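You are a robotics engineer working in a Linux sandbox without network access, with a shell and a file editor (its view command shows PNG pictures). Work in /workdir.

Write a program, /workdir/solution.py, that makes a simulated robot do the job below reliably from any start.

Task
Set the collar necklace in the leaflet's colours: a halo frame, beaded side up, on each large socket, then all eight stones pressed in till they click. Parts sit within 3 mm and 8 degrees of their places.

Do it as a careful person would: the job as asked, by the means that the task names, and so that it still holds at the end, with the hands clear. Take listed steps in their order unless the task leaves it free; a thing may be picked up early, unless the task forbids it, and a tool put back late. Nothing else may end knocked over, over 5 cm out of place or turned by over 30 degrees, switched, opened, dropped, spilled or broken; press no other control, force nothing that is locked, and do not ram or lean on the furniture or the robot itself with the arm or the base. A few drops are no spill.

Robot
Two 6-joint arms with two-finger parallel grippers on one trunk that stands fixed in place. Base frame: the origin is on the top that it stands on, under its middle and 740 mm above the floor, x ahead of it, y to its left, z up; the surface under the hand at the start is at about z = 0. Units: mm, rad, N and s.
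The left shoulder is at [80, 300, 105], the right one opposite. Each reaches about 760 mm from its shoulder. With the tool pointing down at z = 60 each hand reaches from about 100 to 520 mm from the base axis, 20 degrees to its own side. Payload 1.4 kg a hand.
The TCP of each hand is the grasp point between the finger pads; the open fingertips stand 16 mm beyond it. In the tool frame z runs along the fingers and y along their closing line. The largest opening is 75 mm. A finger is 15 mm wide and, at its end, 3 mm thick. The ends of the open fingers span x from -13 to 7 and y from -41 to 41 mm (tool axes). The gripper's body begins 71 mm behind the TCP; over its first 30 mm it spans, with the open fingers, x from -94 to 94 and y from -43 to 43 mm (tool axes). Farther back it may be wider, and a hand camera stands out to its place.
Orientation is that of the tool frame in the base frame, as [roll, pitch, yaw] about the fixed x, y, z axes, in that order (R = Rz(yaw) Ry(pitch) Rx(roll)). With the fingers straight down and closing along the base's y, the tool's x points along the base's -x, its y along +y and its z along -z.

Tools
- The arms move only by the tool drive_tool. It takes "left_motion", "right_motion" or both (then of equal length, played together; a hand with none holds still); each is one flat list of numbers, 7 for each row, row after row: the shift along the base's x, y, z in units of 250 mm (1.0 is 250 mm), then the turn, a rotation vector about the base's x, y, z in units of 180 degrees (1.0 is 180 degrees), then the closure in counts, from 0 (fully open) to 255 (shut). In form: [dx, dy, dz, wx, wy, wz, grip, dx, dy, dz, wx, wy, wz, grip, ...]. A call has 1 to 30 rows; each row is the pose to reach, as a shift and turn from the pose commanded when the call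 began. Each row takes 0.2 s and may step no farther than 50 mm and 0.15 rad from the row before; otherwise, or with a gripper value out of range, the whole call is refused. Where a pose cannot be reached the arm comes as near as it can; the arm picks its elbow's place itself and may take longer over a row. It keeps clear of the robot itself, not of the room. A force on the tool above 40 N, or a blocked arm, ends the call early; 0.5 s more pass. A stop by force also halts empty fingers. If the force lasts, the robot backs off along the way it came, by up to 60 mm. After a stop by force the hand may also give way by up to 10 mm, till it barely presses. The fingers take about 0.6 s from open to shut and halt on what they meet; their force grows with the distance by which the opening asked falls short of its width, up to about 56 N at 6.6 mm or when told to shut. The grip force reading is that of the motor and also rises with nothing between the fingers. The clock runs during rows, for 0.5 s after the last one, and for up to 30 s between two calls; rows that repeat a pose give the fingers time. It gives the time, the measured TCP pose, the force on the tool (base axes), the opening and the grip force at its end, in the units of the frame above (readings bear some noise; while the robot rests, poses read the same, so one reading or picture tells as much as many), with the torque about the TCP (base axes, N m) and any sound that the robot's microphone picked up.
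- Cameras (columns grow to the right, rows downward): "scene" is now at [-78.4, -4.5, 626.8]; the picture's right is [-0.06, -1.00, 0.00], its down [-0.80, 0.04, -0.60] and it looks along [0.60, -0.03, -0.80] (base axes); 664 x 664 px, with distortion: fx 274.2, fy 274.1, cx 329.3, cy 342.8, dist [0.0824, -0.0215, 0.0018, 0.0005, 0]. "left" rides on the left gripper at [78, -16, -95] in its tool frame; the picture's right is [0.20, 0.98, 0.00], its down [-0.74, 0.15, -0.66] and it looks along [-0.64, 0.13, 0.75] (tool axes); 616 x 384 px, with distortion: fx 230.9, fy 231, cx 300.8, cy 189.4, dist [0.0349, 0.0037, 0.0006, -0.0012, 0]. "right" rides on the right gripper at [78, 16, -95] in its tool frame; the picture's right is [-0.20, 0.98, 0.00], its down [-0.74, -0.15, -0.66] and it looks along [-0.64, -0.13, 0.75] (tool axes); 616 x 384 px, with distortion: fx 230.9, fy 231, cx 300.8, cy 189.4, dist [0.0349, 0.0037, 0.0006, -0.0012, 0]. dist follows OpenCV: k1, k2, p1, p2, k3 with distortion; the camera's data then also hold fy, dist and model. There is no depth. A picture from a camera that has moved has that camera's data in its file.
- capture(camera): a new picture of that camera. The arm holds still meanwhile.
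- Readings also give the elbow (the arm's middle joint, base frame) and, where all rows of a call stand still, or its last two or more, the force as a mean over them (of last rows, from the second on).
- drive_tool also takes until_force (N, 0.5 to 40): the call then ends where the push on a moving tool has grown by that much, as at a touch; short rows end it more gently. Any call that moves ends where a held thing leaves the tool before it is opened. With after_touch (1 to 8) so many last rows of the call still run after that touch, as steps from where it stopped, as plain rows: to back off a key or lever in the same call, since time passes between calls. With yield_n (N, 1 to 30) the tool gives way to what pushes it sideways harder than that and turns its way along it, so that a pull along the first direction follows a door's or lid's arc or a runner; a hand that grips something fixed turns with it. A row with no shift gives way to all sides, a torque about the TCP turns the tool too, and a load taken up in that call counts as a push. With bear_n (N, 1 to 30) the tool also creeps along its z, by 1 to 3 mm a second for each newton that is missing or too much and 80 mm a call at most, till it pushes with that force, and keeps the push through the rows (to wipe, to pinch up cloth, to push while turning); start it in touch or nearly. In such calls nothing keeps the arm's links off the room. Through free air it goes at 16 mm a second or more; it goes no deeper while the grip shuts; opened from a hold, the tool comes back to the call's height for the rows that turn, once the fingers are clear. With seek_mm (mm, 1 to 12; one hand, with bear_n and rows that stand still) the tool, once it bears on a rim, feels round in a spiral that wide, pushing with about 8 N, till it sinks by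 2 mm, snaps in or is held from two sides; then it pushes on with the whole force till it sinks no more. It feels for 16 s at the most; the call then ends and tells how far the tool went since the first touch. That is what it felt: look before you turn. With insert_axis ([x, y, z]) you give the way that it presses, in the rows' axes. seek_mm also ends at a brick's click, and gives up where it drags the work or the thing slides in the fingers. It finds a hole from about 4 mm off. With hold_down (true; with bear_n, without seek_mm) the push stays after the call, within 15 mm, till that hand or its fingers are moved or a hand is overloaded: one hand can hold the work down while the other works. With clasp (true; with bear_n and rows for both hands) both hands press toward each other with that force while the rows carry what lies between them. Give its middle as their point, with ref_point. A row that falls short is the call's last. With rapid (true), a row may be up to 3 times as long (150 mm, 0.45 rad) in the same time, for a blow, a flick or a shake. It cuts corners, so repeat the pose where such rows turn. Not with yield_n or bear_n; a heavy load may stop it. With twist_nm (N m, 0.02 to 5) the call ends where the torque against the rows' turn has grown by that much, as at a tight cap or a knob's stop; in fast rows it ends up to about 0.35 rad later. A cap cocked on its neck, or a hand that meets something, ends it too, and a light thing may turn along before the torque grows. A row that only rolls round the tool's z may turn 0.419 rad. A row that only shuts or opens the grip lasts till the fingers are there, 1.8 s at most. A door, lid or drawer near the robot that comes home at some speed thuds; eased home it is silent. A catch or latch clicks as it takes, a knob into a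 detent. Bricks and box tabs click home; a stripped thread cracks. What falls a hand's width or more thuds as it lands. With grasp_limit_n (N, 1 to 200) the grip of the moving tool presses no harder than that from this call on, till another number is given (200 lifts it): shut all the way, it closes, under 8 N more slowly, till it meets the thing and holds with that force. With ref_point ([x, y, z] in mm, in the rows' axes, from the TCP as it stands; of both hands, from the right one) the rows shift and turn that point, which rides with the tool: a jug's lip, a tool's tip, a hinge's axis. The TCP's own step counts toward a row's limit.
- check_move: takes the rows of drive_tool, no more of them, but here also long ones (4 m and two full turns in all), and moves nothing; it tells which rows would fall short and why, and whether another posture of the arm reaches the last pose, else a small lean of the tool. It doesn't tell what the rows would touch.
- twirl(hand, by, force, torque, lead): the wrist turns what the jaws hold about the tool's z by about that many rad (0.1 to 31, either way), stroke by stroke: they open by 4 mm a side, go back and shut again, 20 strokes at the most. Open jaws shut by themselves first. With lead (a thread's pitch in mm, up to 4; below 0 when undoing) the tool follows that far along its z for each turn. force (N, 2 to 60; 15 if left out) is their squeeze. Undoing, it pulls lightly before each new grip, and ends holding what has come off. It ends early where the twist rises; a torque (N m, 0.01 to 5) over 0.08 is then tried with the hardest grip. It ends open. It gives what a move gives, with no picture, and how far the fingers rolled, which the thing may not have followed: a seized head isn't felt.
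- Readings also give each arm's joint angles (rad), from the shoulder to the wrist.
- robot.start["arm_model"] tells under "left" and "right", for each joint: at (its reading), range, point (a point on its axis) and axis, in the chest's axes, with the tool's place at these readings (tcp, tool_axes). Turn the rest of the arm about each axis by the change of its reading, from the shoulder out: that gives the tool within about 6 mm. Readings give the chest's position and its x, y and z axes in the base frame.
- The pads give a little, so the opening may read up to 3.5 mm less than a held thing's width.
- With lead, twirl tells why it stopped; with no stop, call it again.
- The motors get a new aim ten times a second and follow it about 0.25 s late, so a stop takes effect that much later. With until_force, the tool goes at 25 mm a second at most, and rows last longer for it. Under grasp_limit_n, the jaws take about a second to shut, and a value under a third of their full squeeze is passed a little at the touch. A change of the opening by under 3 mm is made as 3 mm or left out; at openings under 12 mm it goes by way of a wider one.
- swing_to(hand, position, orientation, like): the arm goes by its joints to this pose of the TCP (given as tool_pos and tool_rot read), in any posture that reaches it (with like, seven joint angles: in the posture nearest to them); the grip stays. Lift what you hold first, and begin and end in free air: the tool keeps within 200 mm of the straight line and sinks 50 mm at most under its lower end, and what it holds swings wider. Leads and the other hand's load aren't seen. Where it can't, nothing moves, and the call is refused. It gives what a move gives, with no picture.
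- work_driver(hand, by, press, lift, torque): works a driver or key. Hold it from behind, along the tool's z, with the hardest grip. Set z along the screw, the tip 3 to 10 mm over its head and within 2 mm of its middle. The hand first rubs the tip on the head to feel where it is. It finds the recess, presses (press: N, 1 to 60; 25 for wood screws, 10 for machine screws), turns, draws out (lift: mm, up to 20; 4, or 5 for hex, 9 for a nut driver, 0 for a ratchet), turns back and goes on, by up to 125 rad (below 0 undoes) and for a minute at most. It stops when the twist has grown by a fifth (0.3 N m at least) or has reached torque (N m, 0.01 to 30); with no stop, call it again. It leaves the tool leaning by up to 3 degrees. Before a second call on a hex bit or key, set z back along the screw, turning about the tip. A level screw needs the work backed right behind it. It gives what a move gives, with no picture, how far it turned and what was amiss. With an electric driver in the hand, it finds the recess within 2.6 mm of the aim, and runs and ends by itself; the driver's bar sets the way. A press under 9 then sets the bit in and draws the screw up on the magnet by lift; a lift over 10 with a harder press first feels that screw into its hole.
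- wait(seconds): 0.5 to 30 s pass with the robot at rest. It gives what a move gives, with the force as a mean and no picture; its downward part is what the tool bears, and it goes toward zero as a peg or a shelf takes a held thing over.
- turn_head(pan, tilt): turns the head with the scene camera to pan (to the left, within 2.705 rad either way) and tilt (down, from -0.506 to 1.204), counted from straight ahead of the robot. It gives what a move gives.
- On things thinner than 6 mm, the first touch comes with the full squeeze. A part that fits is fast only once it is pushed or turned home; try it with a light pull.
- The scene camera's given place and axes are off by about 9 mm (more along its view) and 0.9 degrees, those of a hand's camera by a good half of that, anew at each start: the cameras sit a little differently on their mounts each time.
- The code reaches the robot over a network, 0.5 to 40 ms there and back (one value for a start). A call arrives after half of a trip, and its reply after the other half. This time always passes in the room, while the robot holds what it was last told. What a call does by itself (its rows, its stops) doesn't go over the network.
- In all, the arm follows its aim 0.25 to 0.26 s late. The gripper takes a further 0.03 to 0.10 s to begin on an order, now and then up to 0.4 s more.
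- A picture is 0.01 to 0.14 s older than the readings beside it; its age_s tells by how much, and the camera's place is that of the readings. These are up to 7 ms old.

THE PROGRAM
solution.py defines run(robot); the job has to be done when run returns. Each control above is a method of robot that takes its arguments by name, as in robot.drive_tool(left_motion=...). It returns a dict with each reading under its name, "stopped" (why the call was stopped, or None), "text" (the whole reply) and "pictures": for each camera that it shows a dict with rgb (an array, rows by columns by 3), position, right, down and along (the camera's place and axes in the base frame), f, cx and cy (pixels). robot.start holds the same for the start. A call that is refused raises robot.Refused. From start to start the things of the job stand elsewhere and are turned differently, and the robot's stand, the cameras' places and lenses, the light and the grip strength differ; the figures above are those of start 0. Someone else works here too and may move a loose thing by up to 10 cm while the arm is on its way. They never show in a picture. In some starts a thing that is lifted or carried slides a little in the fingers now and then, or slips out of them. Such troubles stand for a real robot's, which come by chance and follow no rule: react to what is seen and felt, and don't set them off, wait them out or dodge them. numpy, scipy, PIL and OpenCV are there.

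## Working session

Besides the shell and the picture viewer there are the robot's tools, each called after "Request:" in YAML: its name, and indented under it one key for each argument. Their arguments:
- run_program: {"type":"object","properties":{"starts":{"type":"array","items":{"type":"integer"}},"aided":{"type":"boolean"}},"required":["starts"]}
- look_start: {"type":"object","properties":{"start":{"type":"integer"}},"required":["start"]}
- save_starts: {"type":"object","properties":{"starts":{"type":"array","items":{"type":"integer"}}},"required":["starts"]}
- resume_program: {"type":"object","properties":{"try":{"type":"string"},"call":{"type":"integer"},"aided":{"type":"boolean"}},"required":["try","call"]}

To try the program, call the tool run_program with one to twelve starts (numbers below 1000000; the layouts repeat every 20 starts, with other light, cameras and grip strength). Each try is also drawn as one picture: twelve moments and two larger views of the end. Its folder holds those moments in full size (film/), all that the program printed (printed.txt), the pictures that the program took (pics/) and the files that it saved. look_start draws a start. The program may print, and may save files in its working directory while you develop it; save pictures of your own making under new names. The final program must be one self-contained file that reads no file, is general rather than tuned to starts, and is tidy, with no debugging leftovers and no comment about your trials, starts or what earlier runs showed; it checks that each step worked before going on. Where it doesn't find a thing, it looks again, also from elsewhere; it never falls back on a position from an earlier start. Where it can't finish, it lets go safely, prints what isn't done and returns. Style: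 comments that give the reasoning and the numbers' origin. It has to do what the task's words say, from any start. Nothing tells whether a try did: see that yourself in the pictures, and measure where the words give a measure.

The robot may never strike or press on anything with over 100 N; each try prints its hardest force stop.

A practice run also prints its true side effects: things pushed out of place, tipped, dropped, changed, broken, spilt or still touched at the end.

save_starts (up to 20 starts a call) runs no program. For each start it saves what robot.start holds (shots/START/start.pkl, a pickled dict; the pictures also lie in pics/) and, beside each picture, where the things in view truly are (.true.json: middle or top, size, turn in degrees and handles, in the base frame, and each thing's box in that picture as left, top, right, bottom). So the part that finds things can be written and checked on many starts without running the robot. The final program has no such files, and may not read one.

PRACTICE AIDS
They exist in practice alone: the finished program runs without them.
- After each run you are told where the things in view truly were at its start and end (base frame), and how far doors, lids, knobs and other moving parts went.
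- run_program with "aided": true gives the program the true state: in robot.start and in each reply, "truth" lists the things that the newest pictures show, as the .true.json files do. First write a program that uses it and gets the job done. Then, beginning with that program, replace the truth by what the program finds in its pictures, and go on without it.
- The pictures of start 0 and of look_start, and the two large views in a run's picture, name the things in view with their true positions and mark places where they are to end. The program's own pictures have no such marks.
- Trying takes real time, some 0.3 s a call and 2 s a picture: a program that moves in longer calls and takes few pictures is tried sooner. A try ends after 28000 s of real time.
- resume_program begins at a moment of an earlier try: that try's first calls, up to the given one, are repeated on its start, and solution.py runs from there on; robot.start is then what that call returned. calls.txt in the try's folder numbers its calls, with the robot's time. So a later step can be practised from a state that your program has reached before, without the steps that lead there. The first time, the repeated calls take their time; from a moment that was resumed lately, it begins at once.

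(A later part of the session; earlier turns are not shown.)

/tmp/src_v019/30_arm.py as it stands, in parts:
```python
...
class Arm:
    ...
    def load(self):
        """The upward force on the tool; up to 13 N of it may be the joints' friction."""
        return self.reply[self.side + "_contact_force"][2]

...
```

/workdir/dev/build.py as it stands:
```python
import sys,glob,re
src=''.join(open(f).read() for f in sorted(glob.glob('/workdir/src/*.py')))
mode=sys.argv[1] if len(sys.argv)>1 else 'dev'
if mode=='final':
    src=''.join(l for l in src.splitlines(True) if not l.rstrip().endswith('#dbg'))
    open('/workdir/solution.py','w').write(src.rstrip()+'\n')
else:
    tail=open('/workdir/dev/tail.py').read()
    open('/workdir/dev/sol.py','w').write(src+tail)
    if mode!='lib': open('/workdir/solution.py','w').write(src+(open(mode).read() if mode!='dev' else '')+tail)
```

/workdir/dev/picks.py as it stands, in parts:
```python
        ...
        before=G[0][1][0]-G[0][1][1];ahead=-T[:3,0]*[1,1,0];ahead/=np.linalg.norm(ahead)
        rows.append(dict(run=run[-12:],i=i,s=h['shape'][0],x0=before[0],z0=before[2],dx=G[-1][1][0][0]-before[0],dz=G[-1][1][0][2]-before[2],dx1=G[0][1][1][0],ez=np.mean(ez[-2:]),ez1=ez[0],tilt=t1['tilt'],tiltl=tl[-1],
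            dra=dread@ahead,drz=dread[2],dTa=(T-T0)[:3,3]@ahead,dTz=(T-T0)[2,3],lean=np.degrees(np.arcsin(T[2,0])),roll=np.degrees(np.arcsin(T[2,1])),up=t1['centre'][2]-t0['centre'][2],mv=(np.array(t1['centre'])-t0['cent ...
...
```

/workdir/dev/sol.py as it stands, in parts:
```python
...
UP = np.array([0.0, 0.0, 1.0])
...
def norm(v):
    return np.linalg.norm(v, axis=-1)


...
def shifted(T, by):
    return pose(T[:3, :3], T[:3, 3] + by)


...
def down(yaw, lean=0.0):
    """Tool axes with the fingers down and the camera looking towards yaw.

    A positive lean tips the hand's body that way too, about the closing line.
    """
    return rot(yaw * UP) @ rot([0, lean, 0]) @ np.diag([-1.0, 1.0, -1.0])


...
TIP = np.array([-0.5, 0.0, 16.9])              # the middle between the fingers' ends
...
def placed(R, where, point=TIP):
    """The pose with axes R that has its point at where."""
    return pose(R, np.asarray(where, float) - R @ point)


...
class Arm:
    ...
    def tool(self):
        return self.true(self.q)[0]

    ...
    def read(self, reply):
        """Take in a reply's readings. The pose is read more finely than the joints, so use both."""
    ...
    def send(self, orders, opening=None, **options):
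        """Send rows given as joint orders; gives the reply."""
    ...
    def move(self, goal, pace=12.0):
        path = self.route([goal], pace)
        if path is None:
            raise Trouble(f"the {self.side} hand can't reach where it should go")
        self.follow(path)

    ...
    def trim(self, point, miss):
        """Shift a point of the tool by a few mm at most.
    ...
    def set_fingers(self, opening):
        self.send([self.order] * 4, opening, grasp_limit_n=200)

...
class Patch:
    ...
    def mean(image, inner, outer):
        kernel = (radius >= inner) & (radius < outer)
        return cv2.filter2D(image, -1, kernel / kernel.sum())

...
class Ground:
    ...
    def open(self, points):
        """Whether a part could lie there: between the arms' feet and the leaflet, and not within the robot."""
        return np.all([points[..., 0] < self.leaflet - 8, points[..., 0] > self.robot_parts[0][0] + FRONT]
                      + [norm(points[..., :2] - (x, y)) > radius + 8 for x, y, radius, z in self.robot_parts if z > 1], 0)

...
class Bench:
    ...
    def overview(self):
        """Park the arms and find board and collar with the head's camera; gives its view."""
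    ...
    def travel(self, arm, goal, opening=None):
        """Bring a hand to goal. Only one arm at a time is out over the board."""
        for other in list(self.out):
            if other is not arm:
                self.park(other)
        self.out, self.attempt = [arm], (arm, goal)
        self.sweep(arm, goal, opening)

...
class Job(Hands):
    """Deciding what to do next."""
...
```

```bash
cd /workdir && python3 - <<'E'
import pickle,numpy as np,glob
np.set_printoptions(precision=2,suppress=True,linewidth=220)
rows=[]
for run in sorted(glob.glob('runs/032*')):
    st,L=pickle.load(open(run+'/log.pkl','rb'))
    D=[(i,k,r) for i,(n,k,r) in enumerate(L) if n=='drive_tool']
    for a in range(2,len(D)-2):
        i,k,r=D[a]
        if k.get('grasp_limit_n')==6:
            s='left' if 'left_motion' in k else 'right'
            P=[np.array(D[a+d][2][s+'_tool_pos']) for d in (-2,-1,0,1)];Q=[np.degrees(D[a+d][2][s+'_joint angles'])[[0,1,3,4,5,6]] for d in (-2,-1,0,1)]
            m=np.array(D[a-1][1].get(s+'_motion',[0]*7)).reshape(-1,7)
            rows.append((run[-3:],i+1,len(m),m[-1,2]*250,(P[1]-P[0])[2],P[2]-P[1],P[3]-P[2],Q[2]-Q[1],r['time_s']-D[a-1][2]['time_s'],D[a-1][2][s+'_contact_force'][2],r[s+'_contact_force'][2]))
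for r in rows[:45]: print('%s %4d n%d cmd %5.1f got %5.1f'%r[:5],r[5],r[6],r[7],'%.1f F %.1f %.1f'%r[8:])
A=np.array([[r[3],r[4],r[5][2],r[6][2]] for r in rows]);print(A.std(0));print(np.corrcoef(A.T))
E
```

```text
262  152 n2 cmd  -0.9 got  -0.8 [-0.6  0.6 -3. ] [ 0.1  0.1 -0.2] [0.   0.52 0.   0.   0.06 0.11] 3.0 F 2.1 0.4
262  204 n2 cmd   0.0 got   0.2 [ 0.1 -0.2  0.1] [-0.1  0.1  0.1] [ 0.   -0.11  0.    0.   -0.11  0.  ] 3.0 F 0.4 -0.7
262  247 n2 cmd   0.7 got   0.9 [0.2 0.3 0.4] [ 0.  -0.1  0. ] [-0.17 -0.17  0.    0.   -0.17  0.  ] 3.0 F -1.1 -0.1
262  288 n2 cmd  -1.5 got  -2.3 [ 0.   0.  -0.2] [-0.1  0.1  0. ] [0.   0.06 0.   0.   0.   0.  ] 3.0 F 0.9 1.6
262  336 n2 cmd   0.0 got  -0.2 [-0.1  0.  -0.1] [ 0.  -0.1  0. ] [ 0.    0.    0.    0.    0.   -0.11] 2.8 F 0.5 -0.7
262  387 n2 cmd  -0.4 got   0.0 [-0.3 -0.6 -0.8] [0. 0. 0.] [0.06 0.29 0.   0.11 0.23 0.  ] 2.9 F 1.5 1.0
262  427 n2 cmd   1.0 got   1.2 [0.3 0.  1.3] [-0.1  0.1  0. ] [-0.17 -0.29  0.   -0.11 -0.17  0.  ] 2.8 F -1.8 -0.2
262  470 n2 cmd   0.5 got   0.1 [ 1.   0.8 -0.4] [-0.1  0.1  0.1] [-0.11 -0.17  0.29 -0.69  0.   -0.06] 3.0 F -0.5 1.5
262  707 n2 cmd  -3.7 got  -4.5 [ 0.2  0.  -0.1] [-0.1  0.2  0. ] [-0.11  0.    0.    0.   -0.06  0.  ] 3.0 F 1.3 1.3
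262  760 n2 cmd   3.0 got   0.4 [-0.3  0.4  0.4] [0. 0. 0.] [ 0.11 -0.11  0.06  0.    0.17 -0.11] 3.4 F 1.4 -0.2
262  872 n2 cmd  -0.4 got  -0.4 [ 0.3 -1.   0. ] [-0.4  0.   0. ] [ 0.    0.    0.   -0.29 -0.17  0.  ] 2.9 F 1.7 2.8
262  921 n2 cmd   0.4 got   0.0 [0.8 0.7 0. ] [ 0.  -0.1  0. ] [-0.11 -0.06  0.11 -0.23  0.    0.06] 3.2 F 0.5 -0.2
262 1143 n2 cmd   0.2 got   0.5 [-1.2  0.1  0.2] [-0.1 -0.1  0. ] [ 0.11 -0.06  0.    0.29 -0.11  0.  ] 3.0 F -0.8 -0.4
262 1186 n2 cmd   0.0 got  -0.1 [-0.3  0.  -0.7] [0.3 0.2 0. ] [ 0.11  0.    0.11 -0.17  0.06  0.11] 3.0 F 1.4 1.8
262 1240 n2 cmd   0.0 got   0.0 [0.2 0.1 0.1] [0. 0. 0.] [ 0.   -0.11  0.    0.    0.    0.  ] 2.9 F -0.2 0.5
262 1311 n2 cmd   0.6 got   0.8 [-0.7 -2.2 -0.1] [0.3 0.  0.1] [ 0.   -0.4   0.63 -0.11  0.11  0.11] 3.0 F -0.6 -0.4
262 1363 n2 cmd  -2.8 got  -3.4 [-0.5  0.1 -1.2] [-0.2  0.1 -0.1] [ 0.    0.    0.17 -0.29  0.    0.  ] 3.0 F 2.2 0.9
262 1423 n2 cmd  -2.8 got  -3.2 [-0.1  0.1 -0.3] [ 0.1 -0.2  0. ] [ 0.06  0.11  0.    0.    0.   -0.17] 3.0 F 1.5 0.5
262 1515 n2 cmd  14.3 got   1.7 [ 0.5 -1.   0.4] [-0.5  0.   2.5] [ 0.   -0.63  0.97 -0.97 -0.11  0.11] 2.9 F -0.7 0.9
262 1594 n2 cmd  -0.4 got  -0.1 [-0.5  1.  -0.2] [0.1 0.  0. ] [ 0.11  0.    0.   -0.17 -0.11 -0.11] 2.8 F 1.2 0.9
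262 1704 n2 cmd  -3.4 got  -0.7 [-0.3  0.  -0.6] [-0.1  0.1  0.1] [0.11 0.11 0.   0.   0.   0.11] 3.0 F 0.1 1.6
263  161 n2 cmd  -0.4 got   0.1 [-0.4  0.   0. ] [ 0.2 -0.2 -0.3] [0.   0.   0.   0.11 0.11 0.11] 2.8 F 0.7 0.7
263  194 n2 cmd  -1.9 got  -2.1 [ 0.   0.7 -1.2] [-0.1  0.   0. ] [ 0.    0.17  0.    0.06  0.   -0.23] 2.8 F 2.1 -0.3
263  237 n2 cmd  -2.3 got  -2.5 [-0.8  0.3 -1.8] [0. 0. 0.] [ 0.    0.23  0.17 -0.23 -0.17  0.  ] 3.0 F 1.4 2.8
263  271 n2 cmd   0.7 got   0.6 [0.2 0.  1. ] [ 0.3 -0.3  0.1] [-0.06 -0.11  0.    0.   -0.11  0.  ] 2.9 F -1.2 -0.4
263  325 n4 cmd  -7.3 got  -8.5 [-0.3  0.1 -0.9] [-0.2  0.2  0. ] [ 0.    0.17  0.   -0.11  0.06  0.29] 3.1 F 1.2 1.6
263  362 n2 cmd   0.0 got  -0.5 [-0.2 -0.3 -0.8] [-0.1  0.   0. ] [-0.29  0.    0.11 -0.11 -0.34  0.  ] 3.0 F 1.2 2.0
263  426 n2 cmd   3.6 got   0.5 [-0.3 -0.5  0. ] [-0.2  0.1 -0.1] [ 0.17 -0.17  0.23 -0.29  0.17  0.17] 2.8 F -0.3 -0.3
263  497 n2 cmd   0.1 got   0.4 [0.  0.2 0.1] [-0.1  0.1  0. ] [0.   0.   0.   0.   0.11 0.  ] 3.1 F 0.0 0.3
263  544 n2 cmd  -0.9 got  -0.9 [-0.3 -1.  -1.7] [ 0.1  0.  -0.1] [0.   0.4  0.   0.11 0.29 0.  ] 3.1 F 2.1 0.2
263  613 n2 cmd   5.4 got   0.2 [1.1 0.1 0.1] [0. 0. 0.] [-0.29  0.    0.   -0.23 -0.29 -0.17] 3.0 F -0.3 -0.1
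263  662 n2 cmd   0.6 got   1.1 [-0.6 -0.5 -0.1] [ 0.1 -0.1  0.1] [ 0.   -0.11  0.11  0.   -0.11  0.  ] 3.1 F -0.5 0.9
263  749 n2 cmd   3.2 got   0.3 [ 0.5 -0.1  0.8] [0. 0. 0.] [-0.11 -0.4   0.    0.    0.    0.11] 3.0 F 0.2 -0.2
268  140 n2 cmd   6.0 got   0.2 [ 0.  -0.1  0. ] [ 0.  -0.1  0. ] [-0.11  0.    0.   -0.11 -0.11  0.  ] 3.1 F 0.0 -0.1
268  182 n2 cmd   0.5 got   0.2 [-0.3 -0.4  0.3] [0.  0.  0.1] [0. 0. 0. 0. 0. 0.] 3.0 F -1.4 0.2
268  220 n2 cmd  -0.4 got  -0.1 [-0.7  0.3 -0.3] [ 0.1 -0.3  0. ] [ 0.11  0.23 -0.11  0.29  0.    0.  ] 3.0 F -0.1 0.9
268  272 n2 cmd   1.7 got   2.2 [-0.1  0.4  1. ] [0. 0. 0.] [ 0.   -0.23  0.06 -0.11 -0.11  0.  ] 3.0 F -1.2 -0.3
268  310 n2 cmd  -0.4 got  -0.1 [-0.2  0.   0. ] [0. 0. 0.] [0. 0. 0. 0. 0. 0.] 3.1 F 0.0 0.8
268  358 n2 cmd  -0.5 got  -0.1 [-0.2  0.  -0.1] [0. 0. 0.] [0.   0.   0.   0.   0.   0.11] 2.9 F 1.1 2.5
268  436 n2 cmd   1.3 got   1.6 [0.7 0.4 4.4] [ 0.  -0.1  0. ] [-0.11 -0.29 -0.52  0.29  0.11 -0.11] 3.1 F -0.5 1.5
268  558 n2 cmd   0.0 got   0.1 [ 0.  -0.1  0.1] [0.  0.  0.1] [0. 0. 0. 0. 0. 0.] 2.9 F -0.7 -0.1
268  607 n2 cmd  -0.2 got  -0.7 [ 0.   0.1 -0.1] [-0.1  0.1  0. ] [ 0.   -0.11  0.    0.    0.    0.  ] 3.0 F 0.0 0.8
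268  665 n2 cmd -13.2 got  -1.0 [-0.4 -0.1 -0.1] [ 0.  -0.1 -0.1] [0.   0.   0.   0.11 0.   0.11] 2.9 F 1.4 0.3
268  716 n2 cmd  -0.2 got  -0.6 [ 0.   0.4 -0.2] [ 0.   0.  -0.1] [-0.06  0.    0.    0.    0.    0.11] 2.8 F 0.6 0.1
268  761 n2 cmd   0.1 got   0.3 [-0.4 -0.2 -0.2] [0. 0. 0.] [ 0.    0.    0.    0.06 -0.06 -0.11] 2.8 F 0.2 0.5
[3.15 1.73 0.96 0.22]
[[1.   0.65 0.33 0.35]
 [0.65 1.   0.46 0.14]
 [0.33 0.46 1.   0.21]
 [0.35 0.14 0.21 1.  ]]
```

```bash
cd /workdir && cat > dev/exp13.py <<'E'
def run(robot):
    job=Job(robot);job.overview();arm=job.arms[1];rng=np.random.default_rng(1);out=[]
    job.travel(arm,placed(down(0.6),(-40,-30,60)),29)
    for n in range(48):
        arm.move(placed(down(0.6),np.array([-40,-30,60.])+rng.normal(size=3)*[15,15,0]+[0,0,8]),pace=8)
        arm.move(shifted(arm.tool,-8*UP),pace=5)
        seq=[('move',arm.q.copy(),arm.order.copy(),arm.reply['time_s'],arm.tool[:3,3])]
        for k in range(n%3):
            arm.trim(TIP,rng.normal(size=3)*[1,1,1.5]);seq.append(('trim',arm.q.copy(),arm.order.copy(),arm.reply['time_s'],arm.tool[:3,3]))
        if n%2:
            for k in range(4):
                arm.send([arm.order]);seq.append(('still',arm.q.copy(),arm.order.copy(),arm.reply['time_s'],arm.tool[:3,3]))
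        else:
            for k in range(2):
                arm.read(robot.wait(seconds=1.4));seq.append(('wait',arm.q.copy(),arm.order.copy(),arm.reply['time_s'],arm.tool[:3,3]))
        arm.send([arm.order]*8,19,grasp_limit_n=6);seq.append(('close',arm.q.copy(),arm.order.copy(),arm.reply['time_s'],arm.tool[:3,3]))
        arm.set_fingers(29);seq.append(('open',arm.q.copy(),arm.order.copy(),arm.reply['time_s'],arm.tool[:3,3]))
        out.append(seq)
    _pk.dump(out,open('seq.pkl','wb'))
E
python3 dev/build.py dev/exp13.py; python3 - <<'E'
import pickle
st,L=pickle.load(open('/workdir/runs/032_start263/log.pkl','rb'))
print([k for k in L[542][2]],L[542][0],[k for k in L[542][2]['pictures']['right']])
E
```

```text
['stopped', 'text', 'taken', 'truth', 'pictures'] capture ['position', 'right', 'down', 'along', 'f', 'cx', 'cy', 'fy', 'dist', 'model', 'age_s', 'rgb']
```

Request:
run_program:
  starts: [263]
  aided: true

```text
start 263: the program ran to its end; ended at 560 s after 391 calls; force stops 0; side effects: none; picture: runs/033_start263/film.png
truly, at the start (base frame, mm): gold halo frame middle [287.0, 33.0, 17.0], turned -90.0 degrees; black halo frame middle [287.0, 89.0, 17.0], turned -90.0 degrees; gold halo frame middle [287.0, -293.0, 17.0], turned -90.0 degrees; black halo frame middle [287.0, -237.0, 17.0], turned -90.0 degrees; gold halo frame middle [231.0, 89.0, 17.0], turned -90.0 degrees; teal snap stone middle [400.0, -59.0, 15.0], turned -174.0 degrees; pink snap stone middle [401.0, -200.0, 15.0], turned 58.0 degrees; purple snap stone middle [265.0, -57.0, 15.0], turned 34.0 degrees; pink snap stone middle [155.0, -215.0, 15.0], turned -61.0 degrees; teal snap stone middle [222.0, 129.0, 15.0], turned -106.0 degrees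; white mini snap middle [156.0, -136.0, 14.0], turned 113.0 degrees; red mini snap middle [205.0, -317.0, 14.0], turned 45.0 degrees; white mini snap middle [350.0, -59.0, 14.0], turned 22.0 degrees; necklace leaflet middle [537.0, -102.0, 133.0], turned -90.0 degrees; necklace project board middle [267.0, -102.0, 9.0], turned -90.0 degrees; collar necklace middle [263.0, -102.0, 11.0], turned -90.0 degrees
truly, at the end (base frame, mm): gold halo frame middle [287.0, 33.0, 17.0], turned -90.0 degrees; black halo frame middle [287.0, 89.0, 17.0], turned -90.0 degrees; gold halo frame middle [287.0, -293.0, 17.0], turned -90.0 degrees; black halo frame middle [287.0, -237.0, 17.0], turned -90.0 degrees; gold halo frame middle [231.0, 89.0, 17.0], turned -90.0 degrees; teal snap stone middle [400.0, -59.0, 15.0], turned -174.0 degrees; pink snap stone middle [401.0, -200.0, 15.0], turned 58.0 degrees; purple snap stone middle [265.0, -57.0, 15.0], turned 34.0 degrees; pink snap stone middle [155.0, -215.0, 15.0], turned -61.0 degrees; teal snap stone middle [222.0, 129.0, 15.0], turned -106.0 degrees; white mini snap middle [156.0, -136.0, 14.0], turned 113.0 degrees; red mini snap middle [205.0, -317.0, 14.0], turned 45.0 degrees; white mini snap middle [350.0, -59.0, 14.0], turned 22.0 degrees; collar necklace middle [263.0, -102.0, 11.0], turned -90.0 degrees; necklace project board middle [267.0, -102.0, 9.0], turned -90.0 degrees; necklace leaflet middle [537.0, -102.0, 133.0], turned -90.0 degrees
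calls 391 real s 171 cpu 4
```

```bash
cd /workdir && python3 - <<'E'
import pickle,numpy as np
np.set_printoptions(precision=2,suppress=True,linewidth=220)
S=pickle.load(open('runs/033_start263/seq.pkl','rb'))
for n,s in enumerate(S):
    print(n,' '.join('%s%.1f/%+.1f'%(b[0][0],np.linalg.norm((b[4]-a[4])[:2]),(b[4]-a[4])[2]) for a,b in zip(s,s[1:])),'lead2',np.degrees([x[2][1]-x[1][1] for x in s]))
print([round(b[3]-a[3],2) for a,b in zip(S[5],S[5][1:])])
E
```

```text
0 w0.1/-0.1 w0.1/-0.1 c0.1/-0.1 o0.1/-0.1 lead2 [0.91 0.92 0.92 0.84 0.84]
1 t0.1/+0.2 s0.0/+0.0 s0.1/-0.0 s0.0/+0.0 s0.0/+0.0 c0.2/-0.2 o0.0/+0.0 lead2 [ 0.52 -0.53 -0.53 -0.53 -0.53 -0.53 -0.55 -0.55]
2 t0.4/-1.1 t0.1/-0.2 w0.4/-0.2 w0.0/-0.0 c0.2/+0.0 o0.3/-0.0 lead2 [0.82 0.71 0.6  0.59 0.59 0.61 0.61]
3 s0.0/+0.0 s0.0/-0.1 s0.0/-0.0 s0.0/+0.0 c0.4/-1.2 o0.3/-0.2 lead2 [0.65 0.65 0.64 0.65 0.65 0.33 0.36]
4 t3.0/-0.8 w0.1/-0.1 w0.2/-0.1 c0.8/-0.4 o0.4/-0.0 lead2 [0.72 0.6  0.59 0.56 0.52 0.52]
5 t1.1/-0.5 t1.0/-0.0 s0.0/+0.0 s0.1/-0.0 s0.1/-0.1 s0.2/+0.0 c1.0/+0.8 o0.7/-0.1 lead2 [ 0.45  0.43 -0.66 -0.66 -0.65 -0.66 -0.58 -0.27 -0.28]
6 w0.1/-0.0 w0.0/-0.1 c0.3/-1.1 o0.2/-0.1 lead2 [0.55 0.55 0.55 0.34 0.26]
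7 t2.1/-1.1 s0.1/-0.1 s0.0/-0.0 s0.0/+0.0 s0.1/-0.0 c0.1/-0.1 o0.1/-0.1 lead2 [0.83 0.85 0.84 0.84 0.84 0.85 0.85 0.82]
8 t0.5/+0.9 t0.3/-0.7 w0.1/-0.1 w0.0/+0.0 c0.1/-0.1 o0.0/+0.0 lead2 [ 0.99 -0.2   0.52  0.52  0.52  0.52  0.52]
9 s0.0/-0.1 s0.0/+0.0 s0.0/-0.1 s0.2/-0.1 c0.8/-1.9 o0.1/-0.9 lead2 [0.66 0.66 0.66 0.65 0.62 0.55 0.54]
10 t0.4/-1.1 w0.2/-0.2 w0.1/-0.1 c0.1/-1.5 o0.1/-0.2 lead2 [0.59 0.58 0.6  0.58 0.21 0.2 ]
11 t0.2/-4.4 t1.2/-0.2 s0.1/-0.0 s0.1/+0.0 s0.0/-0.1 s0.1/-0.0 c0.3/-0.3 o0.0/-0.0 lead2 [0.75 0.26 0.25 0.26 0.26 0.25 0.25 0.28 0.28]
12 w0.1/-0.1 w0.1/-0.1 c0.4/-0.7 o0.3/-0.0 lead2 [0.78 0.77 0.77 0.56 0.58]
13 t0.6/+1.0 s0.0/-0.0 s0.0/+0.1 s0.0/-0.0 s0.0/+0.0 c0.1/+0.1 o0.0/-0.0 lead2 [ 0.8  -0.39 -0.39 -0.36 -0.36 -0.36 -0.33 -0.33]
14 t0.8/-0.9 t0.3/-0.6 w0.1/-0.0 w0.0/-0.1 c0.2/+0.5 o0.6/+0.1 lead2 [ 0.51  0.47 -0.43 -0.43 -0.44 -0.3  -0.28]
15 s0.0/+0.0 s0.1/-0.1 s0.0/+0.0 s0.0/-0.1 c1.2/-1.6 o0.1/-0.1 lead2 [0.7  0.7  0.69 0.69 0.69 0.58 0.58]
16 t0.2/-2.5 w0.0/+0.0 w0.1/-0.1 c0.2/-0.1 o0.1/-0.0 lead2 [0.64 0.66 0.66 0.65 0.65 0.66]
17 t0.1/-0.3 t0.4/-1.4 s0.0/+0.0 s0.0/+0.0 s0.0/+0.0 s0.0/-0.1 c0.2/-0.5 o0.3/+0.0 lead2 [ 0.58 -0.66  0.55  0.55  0.55  0.55  0.54  0.58  0.55]
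18 w0.0/-0.1 w0.2/-0.1 c0.3/-0.5 o0.2/-0.1 lead2 [0.71 0.71 0.68 0.69 0.65]
19 t0.1/-1.7 s0.0/-0.1 s0.0/+0.0 s0.0/+0.0 s0.1/-0.1 c0.4/-1.1 o0.3/-0.7 lead2 [0.64 0.39 0.38 0.38 0.38 0.38 0.11 0.16]
20 t1.2/-4.3 t2.1/-1.0 w0.0/+0.0 w0.1/-0.3 c0.2/-1.1 o0.1/-0.9 lead2 [ 0.77  0.3   0.54  0.54  0.51  0.25 -0.  ]
21 s0.1/-0.0 s0.1/-0.1 s0.0/+0.0 s0.2/-0.1 c0.3/-1.0 o0.5/-1.2 lead2 [0.43 0.43 0.41 0.41 0.43 0.39 0.34]
22 t0.4/-0.4 w0.1/-0.1 w0.1/-0.0 c0.6/-0.2 o0.1/-0.1 lead2 [0.67 0.57 0.53 0.54 0.58 0.58]
23 t1.0/-2.2 t0.8/-1.2 s0.1/-0.1 s0.0/-0.0 s0.0/+0.0 s0.1/-0.1 c0.4/-0.2 o0.0/+0.0 lead2 [0.71 0.52 0.41 0.4  0.4  0.4  0.43 0.39 0.39]
24 w0.1/-0.1 w0.1/-0.1 c0.6/-1.8 o0.3/-0.1 lead2 [0.68 0.64 0.65 0.49 0.5 ]
25 t0.5/-2.7 s0.1/-0.0 s0.0/-0.1 s0.1/-0.1 s0.0/-0.0 c0.6/-0.2 o0.2/-0.1 lead2 [0.87 0.47 0.47 0.46 0.43 0.43 0.49 0.46]
26 t1.1/-3.1 t0.4/-0.1 w0.0/-0.1 w0.1/-0.1 c0.1/-0.5 o0.6/-0.2 lead2 [0.59 0.71 0.67 0.67 0.67 0.51 0.54]
27 s0.0/+0.0 s0.0/-0.1 s0.0/-0.0 s0.0/-0.1 c0.4/-1.0 o0.1/-0.3 lead2 [0.75 0.75 0.74 0.74 0.74 0.75 0.66]
28 t0.6/-0.6 w0.0/-0.1 w0.1/-0.1 c0.2/-0.6 o0.0/-0.1 lead2 [0.74 0.59 0.58 0.6  0.46 0.45]
29 t1.2/-1.4 t0.8/+0.7 s0.2/-0.1 s0.1/-0.0 s0.0/+0.0 s0.0/+0.0 c0.1/+1.9 o0.0/-0.0 lead2 [ 0.73  0.8  -0.61 -0.62 -0.62 -0.62 -0.62 -0.1  -0.09]
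30 w0.0/-0.1 w0.0/-0.2 c0.4/-0.3 o0.2/-0.3 lead2 [0.76 0.76 0.7  0.72 0.67]
31 t0.4/-2.5 s0.0/+0.0 s0.0/-0.1 s0.0/+0.0 s0.1/-0.1 c0.1/-0.5 o0.2/-0.8 lead2 [0.95 1.2  1.2  1.2  1.2  1.17 1.08 0.9 ]
32 t1.0/-0.5 t0.4/-0.1 w0.2/-0.1 w0.1/-0.1 c0.3/-0.2 o0.1/-0.0 lead2 [0.6  0.56 0.55 0.58 0.57 0.54 0.55]
33 s0.0/+0.0 s0.0/+0.0 s0.1/-0.1 s0.0/+0.0 c0.1/-1.1 o0.2/-0.1 lead2 [0.68 0.68 0.68 0.68 0.68 0.44 0.42]
34 t0.8/-3.3 w0.1/-0.1 w0.1/-0.1 c0.3/-1.1 o0.5/-0.1 lead2 [1.   0.76 0.76 0.76 0.55 0.58]
35 t0.1/-0.1 t0.1/-0.7 s0.0/-0.1 s0.0/+0.0 s0.0/-0.1 s0.0/-0.1 c0.4/-1.9 o0.7/-0.0 lead2 [0.48 0.48 0.73 0.72 0.72 0.68 0.67 0.38 0.44]
36 w0.1/-0.5 w0.1/-0.2 c0.2/-0.3 o0.1/-0.1 lead2 [0.51 0.43 0.38 0.38 0.42]
37 t0.5/-1.0 s0.1/-0.0 s0.2/-0.1 s0.0/-0.1 s0.1/-0.0 c0.3/-0.9 o0.0/-0.1 lead2 [0.71 0.97 0.97 0.95 0.94 0.96 0.66 0.65]
38 t1.0/-0.6 t0.4/-2.7 w0.2/-0.1 w0.0/-0.1 c0.1/-0.3 o0.2/-0.1 lead2 [0.65 0.61 0.51 0.54 0.54 0.43 0.4 ]
39 s0.1/-0.1 s0.0/-0.1 s0.1/-0.0 s0.1/-0.1 c1.1/-1.6 o0.1/-0.1 lead2 [0.72 0.69 0.68 0.69 0.71 0.69 0.69]
40 t0.0/-0.1 w0.1/-0.1 w0.2/-0.2 c0.2/-0.9 o0.1/-0.1 lead2 [0.61 0.6  0.6  0.58 0.34 0.38]
41 t1.3/-1.4 t0.6/-0.6 s0.3/+0.1 s0.1/-0.2 s0.0/-0.0 s0.0/+0.0 c0.2/-0.0 o0.2/-0.1 lead2 [0.78 0.72 0.62 0.61 0.6  0.6  0.6  0.6  0.6 ]
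42 w0.2/-0.1 w0.0/-0.1 c0.2/-2.4 o0.0/-0.0 lead2 [0.66 0.63 0.62 0.25 0.31]
43 t0.7/-1.9 s0.0/-0.1 s0.0/+0.0 s0.0/-0.0 s0.0/+0.0 c0.4/-1.2 o0.1/-0.4 lead2 [0.63 0.61 0.61 0.61 0.61 0.61 0.39 0.18]
44 t2.5/-1.4 t0.5/-0.7 w0.0/-0.1 w0.2/-0.1 c0.5/-0.6 o0.6/-0.2 lead2 [0.64 0.63 0.72 0.72 0.74 0.64 0.62]
45 s0.0/+0.0 s0.0/-0.1 s0.1/-0.0 s0.0/+0.0 c0.3/-0.5 o0.4/-0.1 lead2 [0.87 0.87 0.86 0.85 0.85 0.83 0.81]
46 t0.1/-2.2 w0.1/-0.1 w0.1/-0.1 c0.2/-0.1 o0.2/-0.1 lead2 [0.91 1.28 1.27 1.28 1.25 1.25]
47 t0.2/-0.1 t0.0/-1.0 s0.0/+0.0 s0.0/-0.1 s0.0/-0.0 s0.0/-0.1 c0.5/-2.4 o0.8/-0.3 lead2 [0.51 0.78 0.95 0.95 0.94 0.95 0.94 0.36 0.32]
[1.0, 0.9, 0.7, 0.8, 0.7, 0.7, 2.6, 1.5]
```

```bash
cd /workdir && cat > dev/exp13.py <<'E'
def run(robot):
    job=Job(robot);job.overview();rng=np.random.default_rng(1);out=[]
    for n in range(72):
        arm=job.arms[n//36];s=1 if arm.side=='left' else -1
        T=placed(down(-s*rng.uniform(0,1)),np.array([-40,40*s,68.])+rng.normal(size=3)*[40,40,0])
        job.travel(arm,T,29)
        arm.move(shifted(arm.tool,-8*UP),pace=5)
        seq=[];rec=lambda k:seq.append((k,arm.q.copy(),arm.order.copy(),arm.reply['time_s'],arm.tool[:3,3]))
        rec('move')
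        for k in range(1+n%3):
            arm.trim(TIP,rng.normal(size=3)*[1,1,1.2]);rec('trim')
        arm.send([arm.q]*2);rec('relax')
        if n%2:
            arm.send([arm.order]*8,19,grasp_limit_n=6);rec('close')
        else:
            arm.send([arm.order]*8,0,grasp_limit_n=6);rec('shut')
        arm.set_fingers(29);rec('open')
        out.append(seq)
    _pk.dump(out,open('seq.pkl','wb'))
E
python3 dev/build.py dev/exp13.py
```

```text
(no output)
```

Request:
run_program:
  starts: [268]
  aided: true

```text
start 268: the program ran to its end; ended at 74 s after 48 calls; force stops 0; side effects: none; picture: runs/034_start268/film.png
truly, at the start (base frame, mm): gold halo frame middle [387.0, 83.0, 17.0], turned -90.0 degrees; black halo frame middle [387.0, 139.0, 17.0], turned -90.0 degrees; gold halo frame middle [387.0, -243.0, 17.0], turned -90.0 degrees; black halo frame middle [387.0, -187.0, 17.0], turned -90.0 degrees; gold halo frame middle [331.0, 139.0, 17.0], turned -90.0 degrees; teal snap stone middle [484.0, -79.0, 15.0], turned 160.0 degrees; pink snap stone middle [507.0, -15.0, 19.0], turned -84.0 degrees; purple snap stone middle [466.0, -194.0, 15.0], turned 176.0 degrees; pink snap stone middle [299.0, -338.0, 7.0], turned 133.0 degrees; teal snap stone middle [290.0, 225.0, 7.0], turned -177.0 degrees; white mini snap middle [175.0, -225.0, 6.0], turned 37.0 degrees; red mini snap middle [263.0, -77.0, 14.0], turned 79.0 degrees; white mini snap middle [460.0, 114.0, 14.0], turned -161.0 degrees; necklace project board middle [367.0, -52.0, 9.0], turned -90.0 degrees; collar necklace middle [363.0, -52.0, 11.0], turned -90.0 degrees; necklace leaflet middle [654.0, -53.0, 133.0], turned -90.0 degrees
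truly, at the end (base frame, mm): gold halo frame middle [387.0, 83.0, 17.0], turned -90.0 degrees; black halo frame middle [387.0, 139.0, 17.0], turned -90.0 degrees; gold halo frame middle [387.0, -243.0, 17.0], turned -90.0 degrees; black halo frame middle [387.0, -187.0, 17.0], turned -90.0 degrees; gold halo frame middle [331.0, 139.0, 17.0], turned -90.0 degrees; teal snap stone middle [484.0, -79.0, 15.0], turned 160.0 degrees; pink snap stone middle [507.0, -15.0, 19.0], turned -84.0 degrees; purple snap stone middle [466.0, -194.0, 15.0], turned 176.0 degrees; pink snap stone middle [299.0, -338.0, 7.0], turned 133.0 degrees; teal snap stone middle [290.0, 225.0, 7.0], turned -177.0 degrees; white mini snap middle [175.0, -225.0, 6.0], turned 37.0 degrees; red mini snap middle [263.0, -77.0, 14.0], turned 79.0 degrees; white mini snap middle [460.0, 114.0, 14.0], turned -161.0 degrees; collar necklace middle [363.0, -52.0, 11.0], turned -90.0 degrees; necklace project board middle [367.0, -52.0, 9.0], turned -90.0 degrees; necklace leaflet middle [654.0, -53.0, 133.0], turned -90.0 degrees
Traceback (most recent call last):
  File "solution.py", line 2400, in run
    try: _run(_Spy(robot))
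         ~~~~^^^^^^^^^^^^^
  File "solution.py", line 2364, in run
    job.travel(arm,T,29)
    ~~~~~~~~~~^^^^^^^^^^
  File "solution.py", line 1560, in travel
    self.sweep(arm, goal, opening)
    ~~~~~~~~~~^^^^^^^^^^^^^^^^^^^^
  File "solution.py", line 1591, in sweep
    raise Trouble(f"the {arm.side} hand finds no free way")
<run_path>.Trouble: the left hand finds no free way

calls 48 real s 24 cpu 2
```

```bash
cd /workdir && python3 - <<'E'
import pickle,numpy as np,glob
np.set_printoptions(precision=2,suppress=True,linewidth=220)
for f in sorted(glob.glob('runs/03[34]*/seq.pkl')):
    S=pickle.load(open(f,'rb'));print(f)
    for kind in ('relax','close','shut','open'):
        D=np.array([np.r_[b[4]-a[4],np.degrees(b[1]-a[1])] for s in S for a,b in zip(s,s[1:]) if b[0]==kind])
        if len(D): print(kind,len(D),'mean',D.mean(0),'rms',np.sqrt((D**2).mean(0)),'max',np.abs(D).max(0)[:3])
E
```

```text
runs/033_start263/seq.pkl
close 48 mean [-0.04 -0.13 -0.64 -0.01  0.09  0.07 -0.07  0.02 -0.  ] rms [0.35 0.26 1.01 0.08 0.2  0.13 0.13 0.07 0.06] max [1.   0.7  2.39]
open 48 mean [ 0.01  0.   -0.17  0.01  0.02  0.02 -0.03  0.02  0.  ] rms [0.23 0.2  0.32 0.08 0.06 0.06 0.08 0.06 0.05] max [0.68 0.58 1.22]
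```

```bash
cd /workdir && sed -i 's/^        job.travel(arm,T,29)/        if np.isinf(job.strain(arm,T)): continue\n        job.travel(arm,T,29)/' dev/exp13.py && python3 dev/build.py dev/exp13.py
```

```text
(no output)
```

Request:
run_program:
  starts: [273]
  aided: true

```text
start 273: the program ran to its end; ended at 785 s after 526 calls; force stops 0; side effects: none; picture: runs/035_start273/film.png
truly, at the start (base frame, mm): gold halo frame middle [337.0, 133.0, 17.0], turned -90.0 degrees; black halo frame middle [337.0, 189.0, 17.0], turned -90.0 degrees; gold halo frame middle [337.0, -193.0, 17.0], turned -90.0 degrees; black halo frame middle [337.0, -137.0, 17.0], turned -90.0 degrees; gold halo frame middle [281.0, 189.0, 17.0], turned -90.0 degrees; teal snap stone middle [403.0, -112.0, 15.0], turned -101.0 degrees; pink snap stone middle [278.0, -78.0, 15.0], turned -35.0 degrees; purple snap stone middle [442.0, 104.0, 15.0], turned 101.0 degrees; pink snap stone middle [119.0, 116.0, 7.0], turned 65.0 degrees; teal snap stone middle [137.0, 182.0, 7.0], turned -43.0 degrees; white mini snap middle [224.0, -26.0, 14.0], turned -23.0 degrees; red mini snap middle [197.0, 130.0, 14.0], turned 156.0 degrees; white mini snap middle [366.0, -9.0, 14.0], turned 156.0 degrees; necklace project board middle [317.0, -2.0, 9.0], turned -90.0 degrees; collar necklace middle [313.0, -2.0, 11.0], turned -90.0 degrees; necklace leaflet middle [587.0, -2.0, 133.0], turned -90.0 degrees
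truly, at the end (base frame, mm): gold halo frame middle [337.0, 133.0, 17.0], turned -90.0 degrees; black halo frame middle [337.0, 189.0, 17.0], turned -90.0 degrees; gold halo frame middle [337.0, -193.0, 17.0], turned -90.0 degrees; black halo frame middle [337.0, -137.0, 17.0], turned -90.0 degrees; gold halo frame middle [281.0, 189.0, 17.0], turned -90.0 degrees; teal snap stone middle [403.0, -112.0, 15.0], turned -101.0 degrees; pink snap stone middle [278.0, -78.0, 15.0], turned -35.0 degrees; purple snap stone middle [442.0, 104.0, 15.0], turned 101.0 degrees; pink snap stone middle [119.0, 116.0, 7.0], turned 65.0 degrees; teal snap stone middle [137.0, 182.0, 7.0], turned -43.0 degrees; white mini snap middle [224.0, -26.0, 14.0], turned -23.0 degrees; red mini snap middle [197.0, 130.0, 14.0], turned 156.0 degrees; white mini snap middle [366.0, -9.0, 14.0], turned 156.0 degrees; collar necklace middle [313.0, -2.0, 11.0], turned -90.0 degrees; necklace project board middle [317.0, -2.0, 9.0], turned -90.0 degrees; necklace leaflet middle [587.0, -2.0, 133.0], turned -90.0 degrees
calls 526 real s 224 cpu 10
```

```bash
cd /workdir && python3 - <<'E'
import pickle,numpy as np,glob
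np.set_printoptions(precision=2,suppress=True,linewidth=220)
for f in sorted(glob.glob('runs/03[5]*/seq.pkl')):
    S=pickle.load(open(f,'rb'));print(f)
    for kind in ('relax','close','shut','open'):
        D=np.array([np.r_[b[4]-a[4],np.degrees(b[1]-a[1])] for s in S for a,b in zip(s,s[1:]) if b[0]==kind])
        if len(D): print(kind,len(D),'mean',D.mean(0),'rms',np.sqrt((D**2).mean(0)),'max',np.abs(D).max(0)[:3])
E
```

```text
runs/035_start273/seq.pkl
relax 72 mean [-0.06  0.01 -0.06 -0.01 -0.01  0.03 -0.01  0.    0.  ] rms [0.25 0.24 0.49 0.07 0.05 0.11 0.11 0.05 0.05] max [0.71 0.66 1.93]
close 36 mean [-0.02 -0.01  0.09  0.   -0.   -0.02  0.02 -0.01 -0.  ] rms [0.22 0.23 0.4  0.04 0.03 0.11 0.09 0.05 0.07] max [0.81 0.74 1.55]
shut 36 mean [ 0.03  0.03  0.07  0.01  0.   -0.02  0.01 -0.    0.  ] rms [0.26 0.3  0.47 0.06 0.03 0.11 0.13 0.06 0.09] max [0.72 0.95 1.53]
open 72 mean [ 0.04  0.01 -0.02  0.    0.    0.   -0.02  0.    0.  ] rms [0.22 0.25 0.18 0.05 0.02 0.03 0.09 0.05 0.03] max [0.77 1.02 1.08]
```

```bash
cd /workdir && sed -i "s/        rows.append(dict(run=run\[-12:\],i=i,/        miss=vec(N[n-1][1])[0]-(T-T0)[:3,3];sd=np.cross([0,0,1],ahead)\n        rows.append(dict(run=run[-12:],i=i,ma=miss@ahead,ms=miss@sd,mz=miss[2],ams=abs(miss@sd),ama=abs(miss@ahead),amz=abs(miss[2]),adra=abs(dread@ahead),adrs=abs(dread@sd),/" dev/picks.py && python3 dev/picks.py 019 022 028 032; python3 - <<'E'
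import pickle,numpy as np
np.set_printoptions(precision=2,suppress=True,linewidth=220)
R=pickle.load(open('/tmp/picks.pkl','rb'))
K=['ma','ms','mz','ams','ama','amz','adra','adrs','soft','tilt']
for s in 'lm':
    A=np.array([[r[k] for k in K] for r in R if r['s']==s and r['tilt']<15]);print(s,len(A));C=np.corrcoef(A.T)
    for j,k in enumerate(K[:-1]):
        o=np.argsort(A[:,j]);q=np.array_split(o,6)
        print('%6s mean %6.2f sd %5.2f r(tilt) %5.2f'%(k,A[:,j].mean(),A[:,j].std(),C[j,-1]),np.array([A[x,j].mean() for x in q]),np.array([A[x,-1].mean() for x in q]),np.array([(A[x,-1]>=5).mean() for x in q]))
E
```

```text
l 173
    ma mean  -0.03 sd  0.69 r(tilt) -0.01 [-1.09 -0.45 -0.14  0.11  0.42  0.97] [2.38 2.69 2.48 1.93 2.41 2.21] [0.07 0.21 0.21 0.1  0.14 0.11]
    ms mean   0.05 sd  0.52 r(tilt)  0.14 [-0.71 -0.25 -0.07  0.14  0.38  0.81] [2.79 1.62 1.38 1.9  2.21 4.29] [0.24 0.   0.   0.03 0.07 0.5 ]
    mz mean   0.16 sd  0.98 r(tilt)  0.15 [-1.24 -0.37 -0.04  0.28  0.67  1.73] [1.62 2.66 2.17 2.34 2.79 2.54] [0.07 0.14 0.1  0.1  0.24 0.18]
   ams mean   0.39 sd  0.35 r(tilt)  0.53 [0.04 0.15 0.26 0.38 0.55 0.99] [1.38 1.66 1.72 2.07 2.97 4.39] [0.   0.   0.03 0.07 0.17 0.57]
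   ama mean   0.53 sd  0.45 r(tilt) -0.01 [0.06 0.18 0.33 0.54 0.74 1.33] [2.14 2.34 2.69 2.48 2.14 2.32] [0.1  0.21 0.21 0.14 0.1  0.07]
   amz mean   0.73 sd  0.68 r(tilt)  0.04 [0.1  0.23 0.42 0.62 1.03 2.01] [1.9  2.93 2.1  2.48 2.14 2.57] [0.07 0.17 0.07 0.21 0.14 0.18]
  adra mean   0.46 sd  0.49 r(tilt) -0.05 [0.04 0.14 0.25 0.42 0.62 1.33] [2.31 2.59 2.28 2.62 2.52 1.79] [0.1  0.14 0.17 0.21 0.17 0.04]
  adrs mean   0.35 sd  0.31 r(tilt)  0.31 [0.03 0.13 0.21 0.33 0.51 0.91] [1.9  1.69 2.07 2.38 2.62 3.5 ] [0.03 0.03 0.14 0.07 0.21 0.36]
  soft mean  19.14 sd  0.12 r(tilt)  0.19 [18.94 19.07 19.14 19.2  19.2  19.29] [1.76 2.34 2.31 2.34 2.79 2.57] [0.   0.14 0.1  0.17 0.24 0.18]
m 92
    ma mean  -0.09 sd  0.71 r(tilt) -0.18 [-1.16 -0.55 -0.22  0.12  0.48  0.92] [2.31 2.12 1.53 2.   1.47 1.07] [0.12 0.   0.13 0.2  0.13 0.  ]
    ms mean  -0.01 sd  0.48 r(tilt)  0.10 [-0.63 -0.31 -0.12  0.05  0.26  0.76] [2.56 1.5  1.   1.8  1.4  2.27] [0.19 0.   0.07 0.07 0.13 0.13]
    mz mean   0.15 sd  0.96 r(tilt) -0.15 [-1.14 -0.44 -0.06  0.23  0.64  1.77] [2.25 1.56 2.2  2.   1.   1.53] [0.12 0.   0.2  0.13 0.07 0.07]
   ams mean   0.36 sd  0.32 r(tilt)  0.41 [0.04 0.15 0.26 0.34 0.47 0.94] [1.38 1.56 1.2  1.53 1.53 3.4 ] [0.06 0.12 0.   0.07 0.13 0.2 ]
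   ama mean   0.58 sd  0.41 r(tilt) -0.03 [0.08 0.28 0.46 0.59 0.81 1.31] [2.38 1.44 1.67 1.13 2.13 1.8 ] [0.25 0.12 0.07 0.   0.   0.13]
   amz mean   0.72 sd  0.65 r(tilt) -0.02 [0.1  0.24 0.42 0.69 1.08 1.88] [2.31 1.56 1.2  1.53 1.93 2.  ] [0.25 0.06 0.   0.07 0.07 0.13]
  adra mean   0.41 sd  0.36 r(tilt)  0.09 [0.04 0.17 0.29 0.38 0.56 1.05] [1.56 1.19 1.4  2.13 2.6  1.73] [0.06 0.   0.07 0.07 0.2  0.2 ]
  adrs mean   0.35 sd  0.32 r(tilt)  0.46 [0.03 0.14 0.21 0.32 0.53 0.91] [1.19 1.56 1.4  1.67 1.4  3.4 ] [0.06 0.06 0.07 0.13 0.07 0.2 ]
  soft mean  12.42 sd  0.15 r(tilt)  0.49 [12.2  12.34 12.4  12.46 12.51 12.64] [0.94 1.38 1.33 1.4  1.93 3.67] [0.   0.   0.13 0.07 0.07 0.33]
```

```bash
cd /workdir && awk -F'[][]' '$2>=505 && $2<=925' runs/032_start262/notes.txt | grep -v 'travel\|pale\|steer\|frame?\|gauge\|sight' | cut -c1-330 | head -50
```

```text
[505] !!  the teal large stone isn't where it was
[519] candidate pink large stone [ 60.97 -89.86  16.9 ] 0.00 0.92 4
[519] candidate purple large stone [ 22.14 -70.26  16.9 ] 0.00 0.66 2
[519] candidate white mini stone [139.59 -11.02  21.29] 7.17 0.49 2
[519] candidate pink large stone [20.73 17.1  16.9 ] 0.00 0.84 1
[519] candidate white mini stone [-18.71  65.05  19.13] 64.94 0.22 1
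[519] candidate overturned mini stone [81.09 24.93 12.12] 155.94 0.47 1
[519] candidate white mini stone [ 85.23 -28.52  15.94] 82.02 0.18 3
[519] candidate white mini stone [  25.62 -193.75   16.21] 59.56 0.28 2
[526] inspect pink large stone [20.73 17.1  16.9 ] -> ('pink large stone', array([20.23, 17.81, 16.9 ]), 0, 0.57)
[536] inspect overturned mini stone [81.09 24.93 12.12] -> ('white mini stone', array([82.64, 25.4 , 17.22]), 90, 0.12)
[546] inspect white mini stone [  25.62 -193.75   16.21] -> ('white mini stone', array([  21.71, -189.49,   16.75]), 0, 0.27)
[555] inspect white mini stone [139.59 -11.02  21.29] -> ('white mini stone', array([140.15, -11.25,  20.75]), 0, 0.63)
[565] inspect white mini stone [ 85.23 -28.52  15.94] -> ('overturned mini stone', array([ 83.94, -28.33,  15.5 ]), 108, 0.15)
[576] inspect white mini stone [-18.71  65.05  19.13] -> ('overturned mini stone', array([-20.06,  65.6 ,  13.63]), 144, 0.33)
[576] stock teal large stone[ -72. -167.   17.]0 white mini stone[-141. -112.   21.]0 red mini stone[ -1. -10.  16.]0 pink large stone[ 61. -90.  17.]0 purple large stone[ 22. -70.  17.]0 pink large stone[20. 18. 17.]0 white mini stone[140. -11.  21.]0
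[640] candidate teal large stone [ -71.98 -166.85   16.9 ] 0.00 0.91 3
[640] candidate white mini stone [-140.83 -111.87   20.75] 0.00 0.59 3
[640] candidate red mini stone [ 1.83 -8.17 16.75] 0.00 0.74 3
[640] candidate pink large stone [ 61.37 -90.3   16.9 ] 0.00 0.74 3
[640] candidate purple large stone [ 22.28 -70.49  16.9 ] 0.00 0.56 4
[640] candidate pink large stone [20.89 17.32 16.9 ] 0.00 0.84 4
[640] candidate white mini stone [139.76 -11.17  20.75] 0.00 0.68 1
[640] candidate overturned mini stone [-18.12  68.93  13.59] 147.86 0.40 3
[640] candidate overturned large stone [13.65 79.57 12.42] 171.00 0.59 4
[640] candidate white mini stone [83.71 28.32 15.47] 101.91 0.21 3
[640] candidate overturned mini stone [ 83.68 -25.99  14.37] 118.81 0.44 1
[651] inspect overturned large stone [13.65 79.57 12.42] -> ('overturned large stone', array([13.78, 79.42, 12.42]), 171, 0.55)
[677] inspect white mini stone [-140.83 -111.87   20.75] -> ('white mini stone', array([-140.73, -112.  ,   20.75]), 0, 0.48)
[688] inspect overturned mini stone [-18.12  68.93  13.59] -> ('overturned mini stone', array([-19.96,  68.75,  13.44]), 152, 0.29)
[688] stock teal large stone[ -72. -167.   17.]0 red mini stone[ 2. -8. 17.]0 pink large stone[ 61. -90.  17.]0 purple large stone[ 22. -70.  17.]0 pink large stone[21. 17. 17.]0 overturned large stone[14. 79. 12.]171 white mini stone[-141. -112.   21.]0 overturned mini stone[-20.  69.  13.]152
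[695] inspect overturned large stone [13.78 79.42 12.42] -> ('overturned large stone', array([13.71, 79.55, 12.42]), 171, 0.58)
[695] == handle overturned large stone [13.71 79.55 12.42] 171.00 -> None
[695] grip overturned large stone 13.58 ('right', -45, 31, 1.2, 2.3, 9)
[707] soft 19.20
[711] down [ 50. -30.   8.] 13.30 -140.35 92.35
[724] touch [-1.9  -0.72  0.22]
[726] eased 19.20 6.90
[739] inspect overturned mini stone [-19.96  68.75  13.44] -> ('overturned mini stone', array([-17.53,  66.71,  16.15]), 113, 0.24)
[739] == handle overturned mini stone [-17.53  66.71  16.15] 113.24 -> None
[739] grip overturned mini stone 8.44 ('left', -5, 10, 1.2, 2.8, 9)
[757] blocked 1.53 [1.8, -1.8, 2.0]
[760] soft 0.00
[761] !!  the overturned mini stone isn't between the fingers
[764] eased 0.00 12.60
[780] candidate red mini stone [ 1.47 -9.44 15.96] 35.00 0.76 3
[780] candidate pink large stone [20.19 17.17 16.9 ] 0.00 0.65 4
[780] candidate overturned mini stone [-19.64  69.02  13.71] 143.33 0.41 3
[780] candidate overturned mini stone [ 34.93 -24.84  12.88] 128.91 0.30 2
[780] candidate white mini stone [ 82.22 -28.75  16.94] 57.06 0.62 1
```

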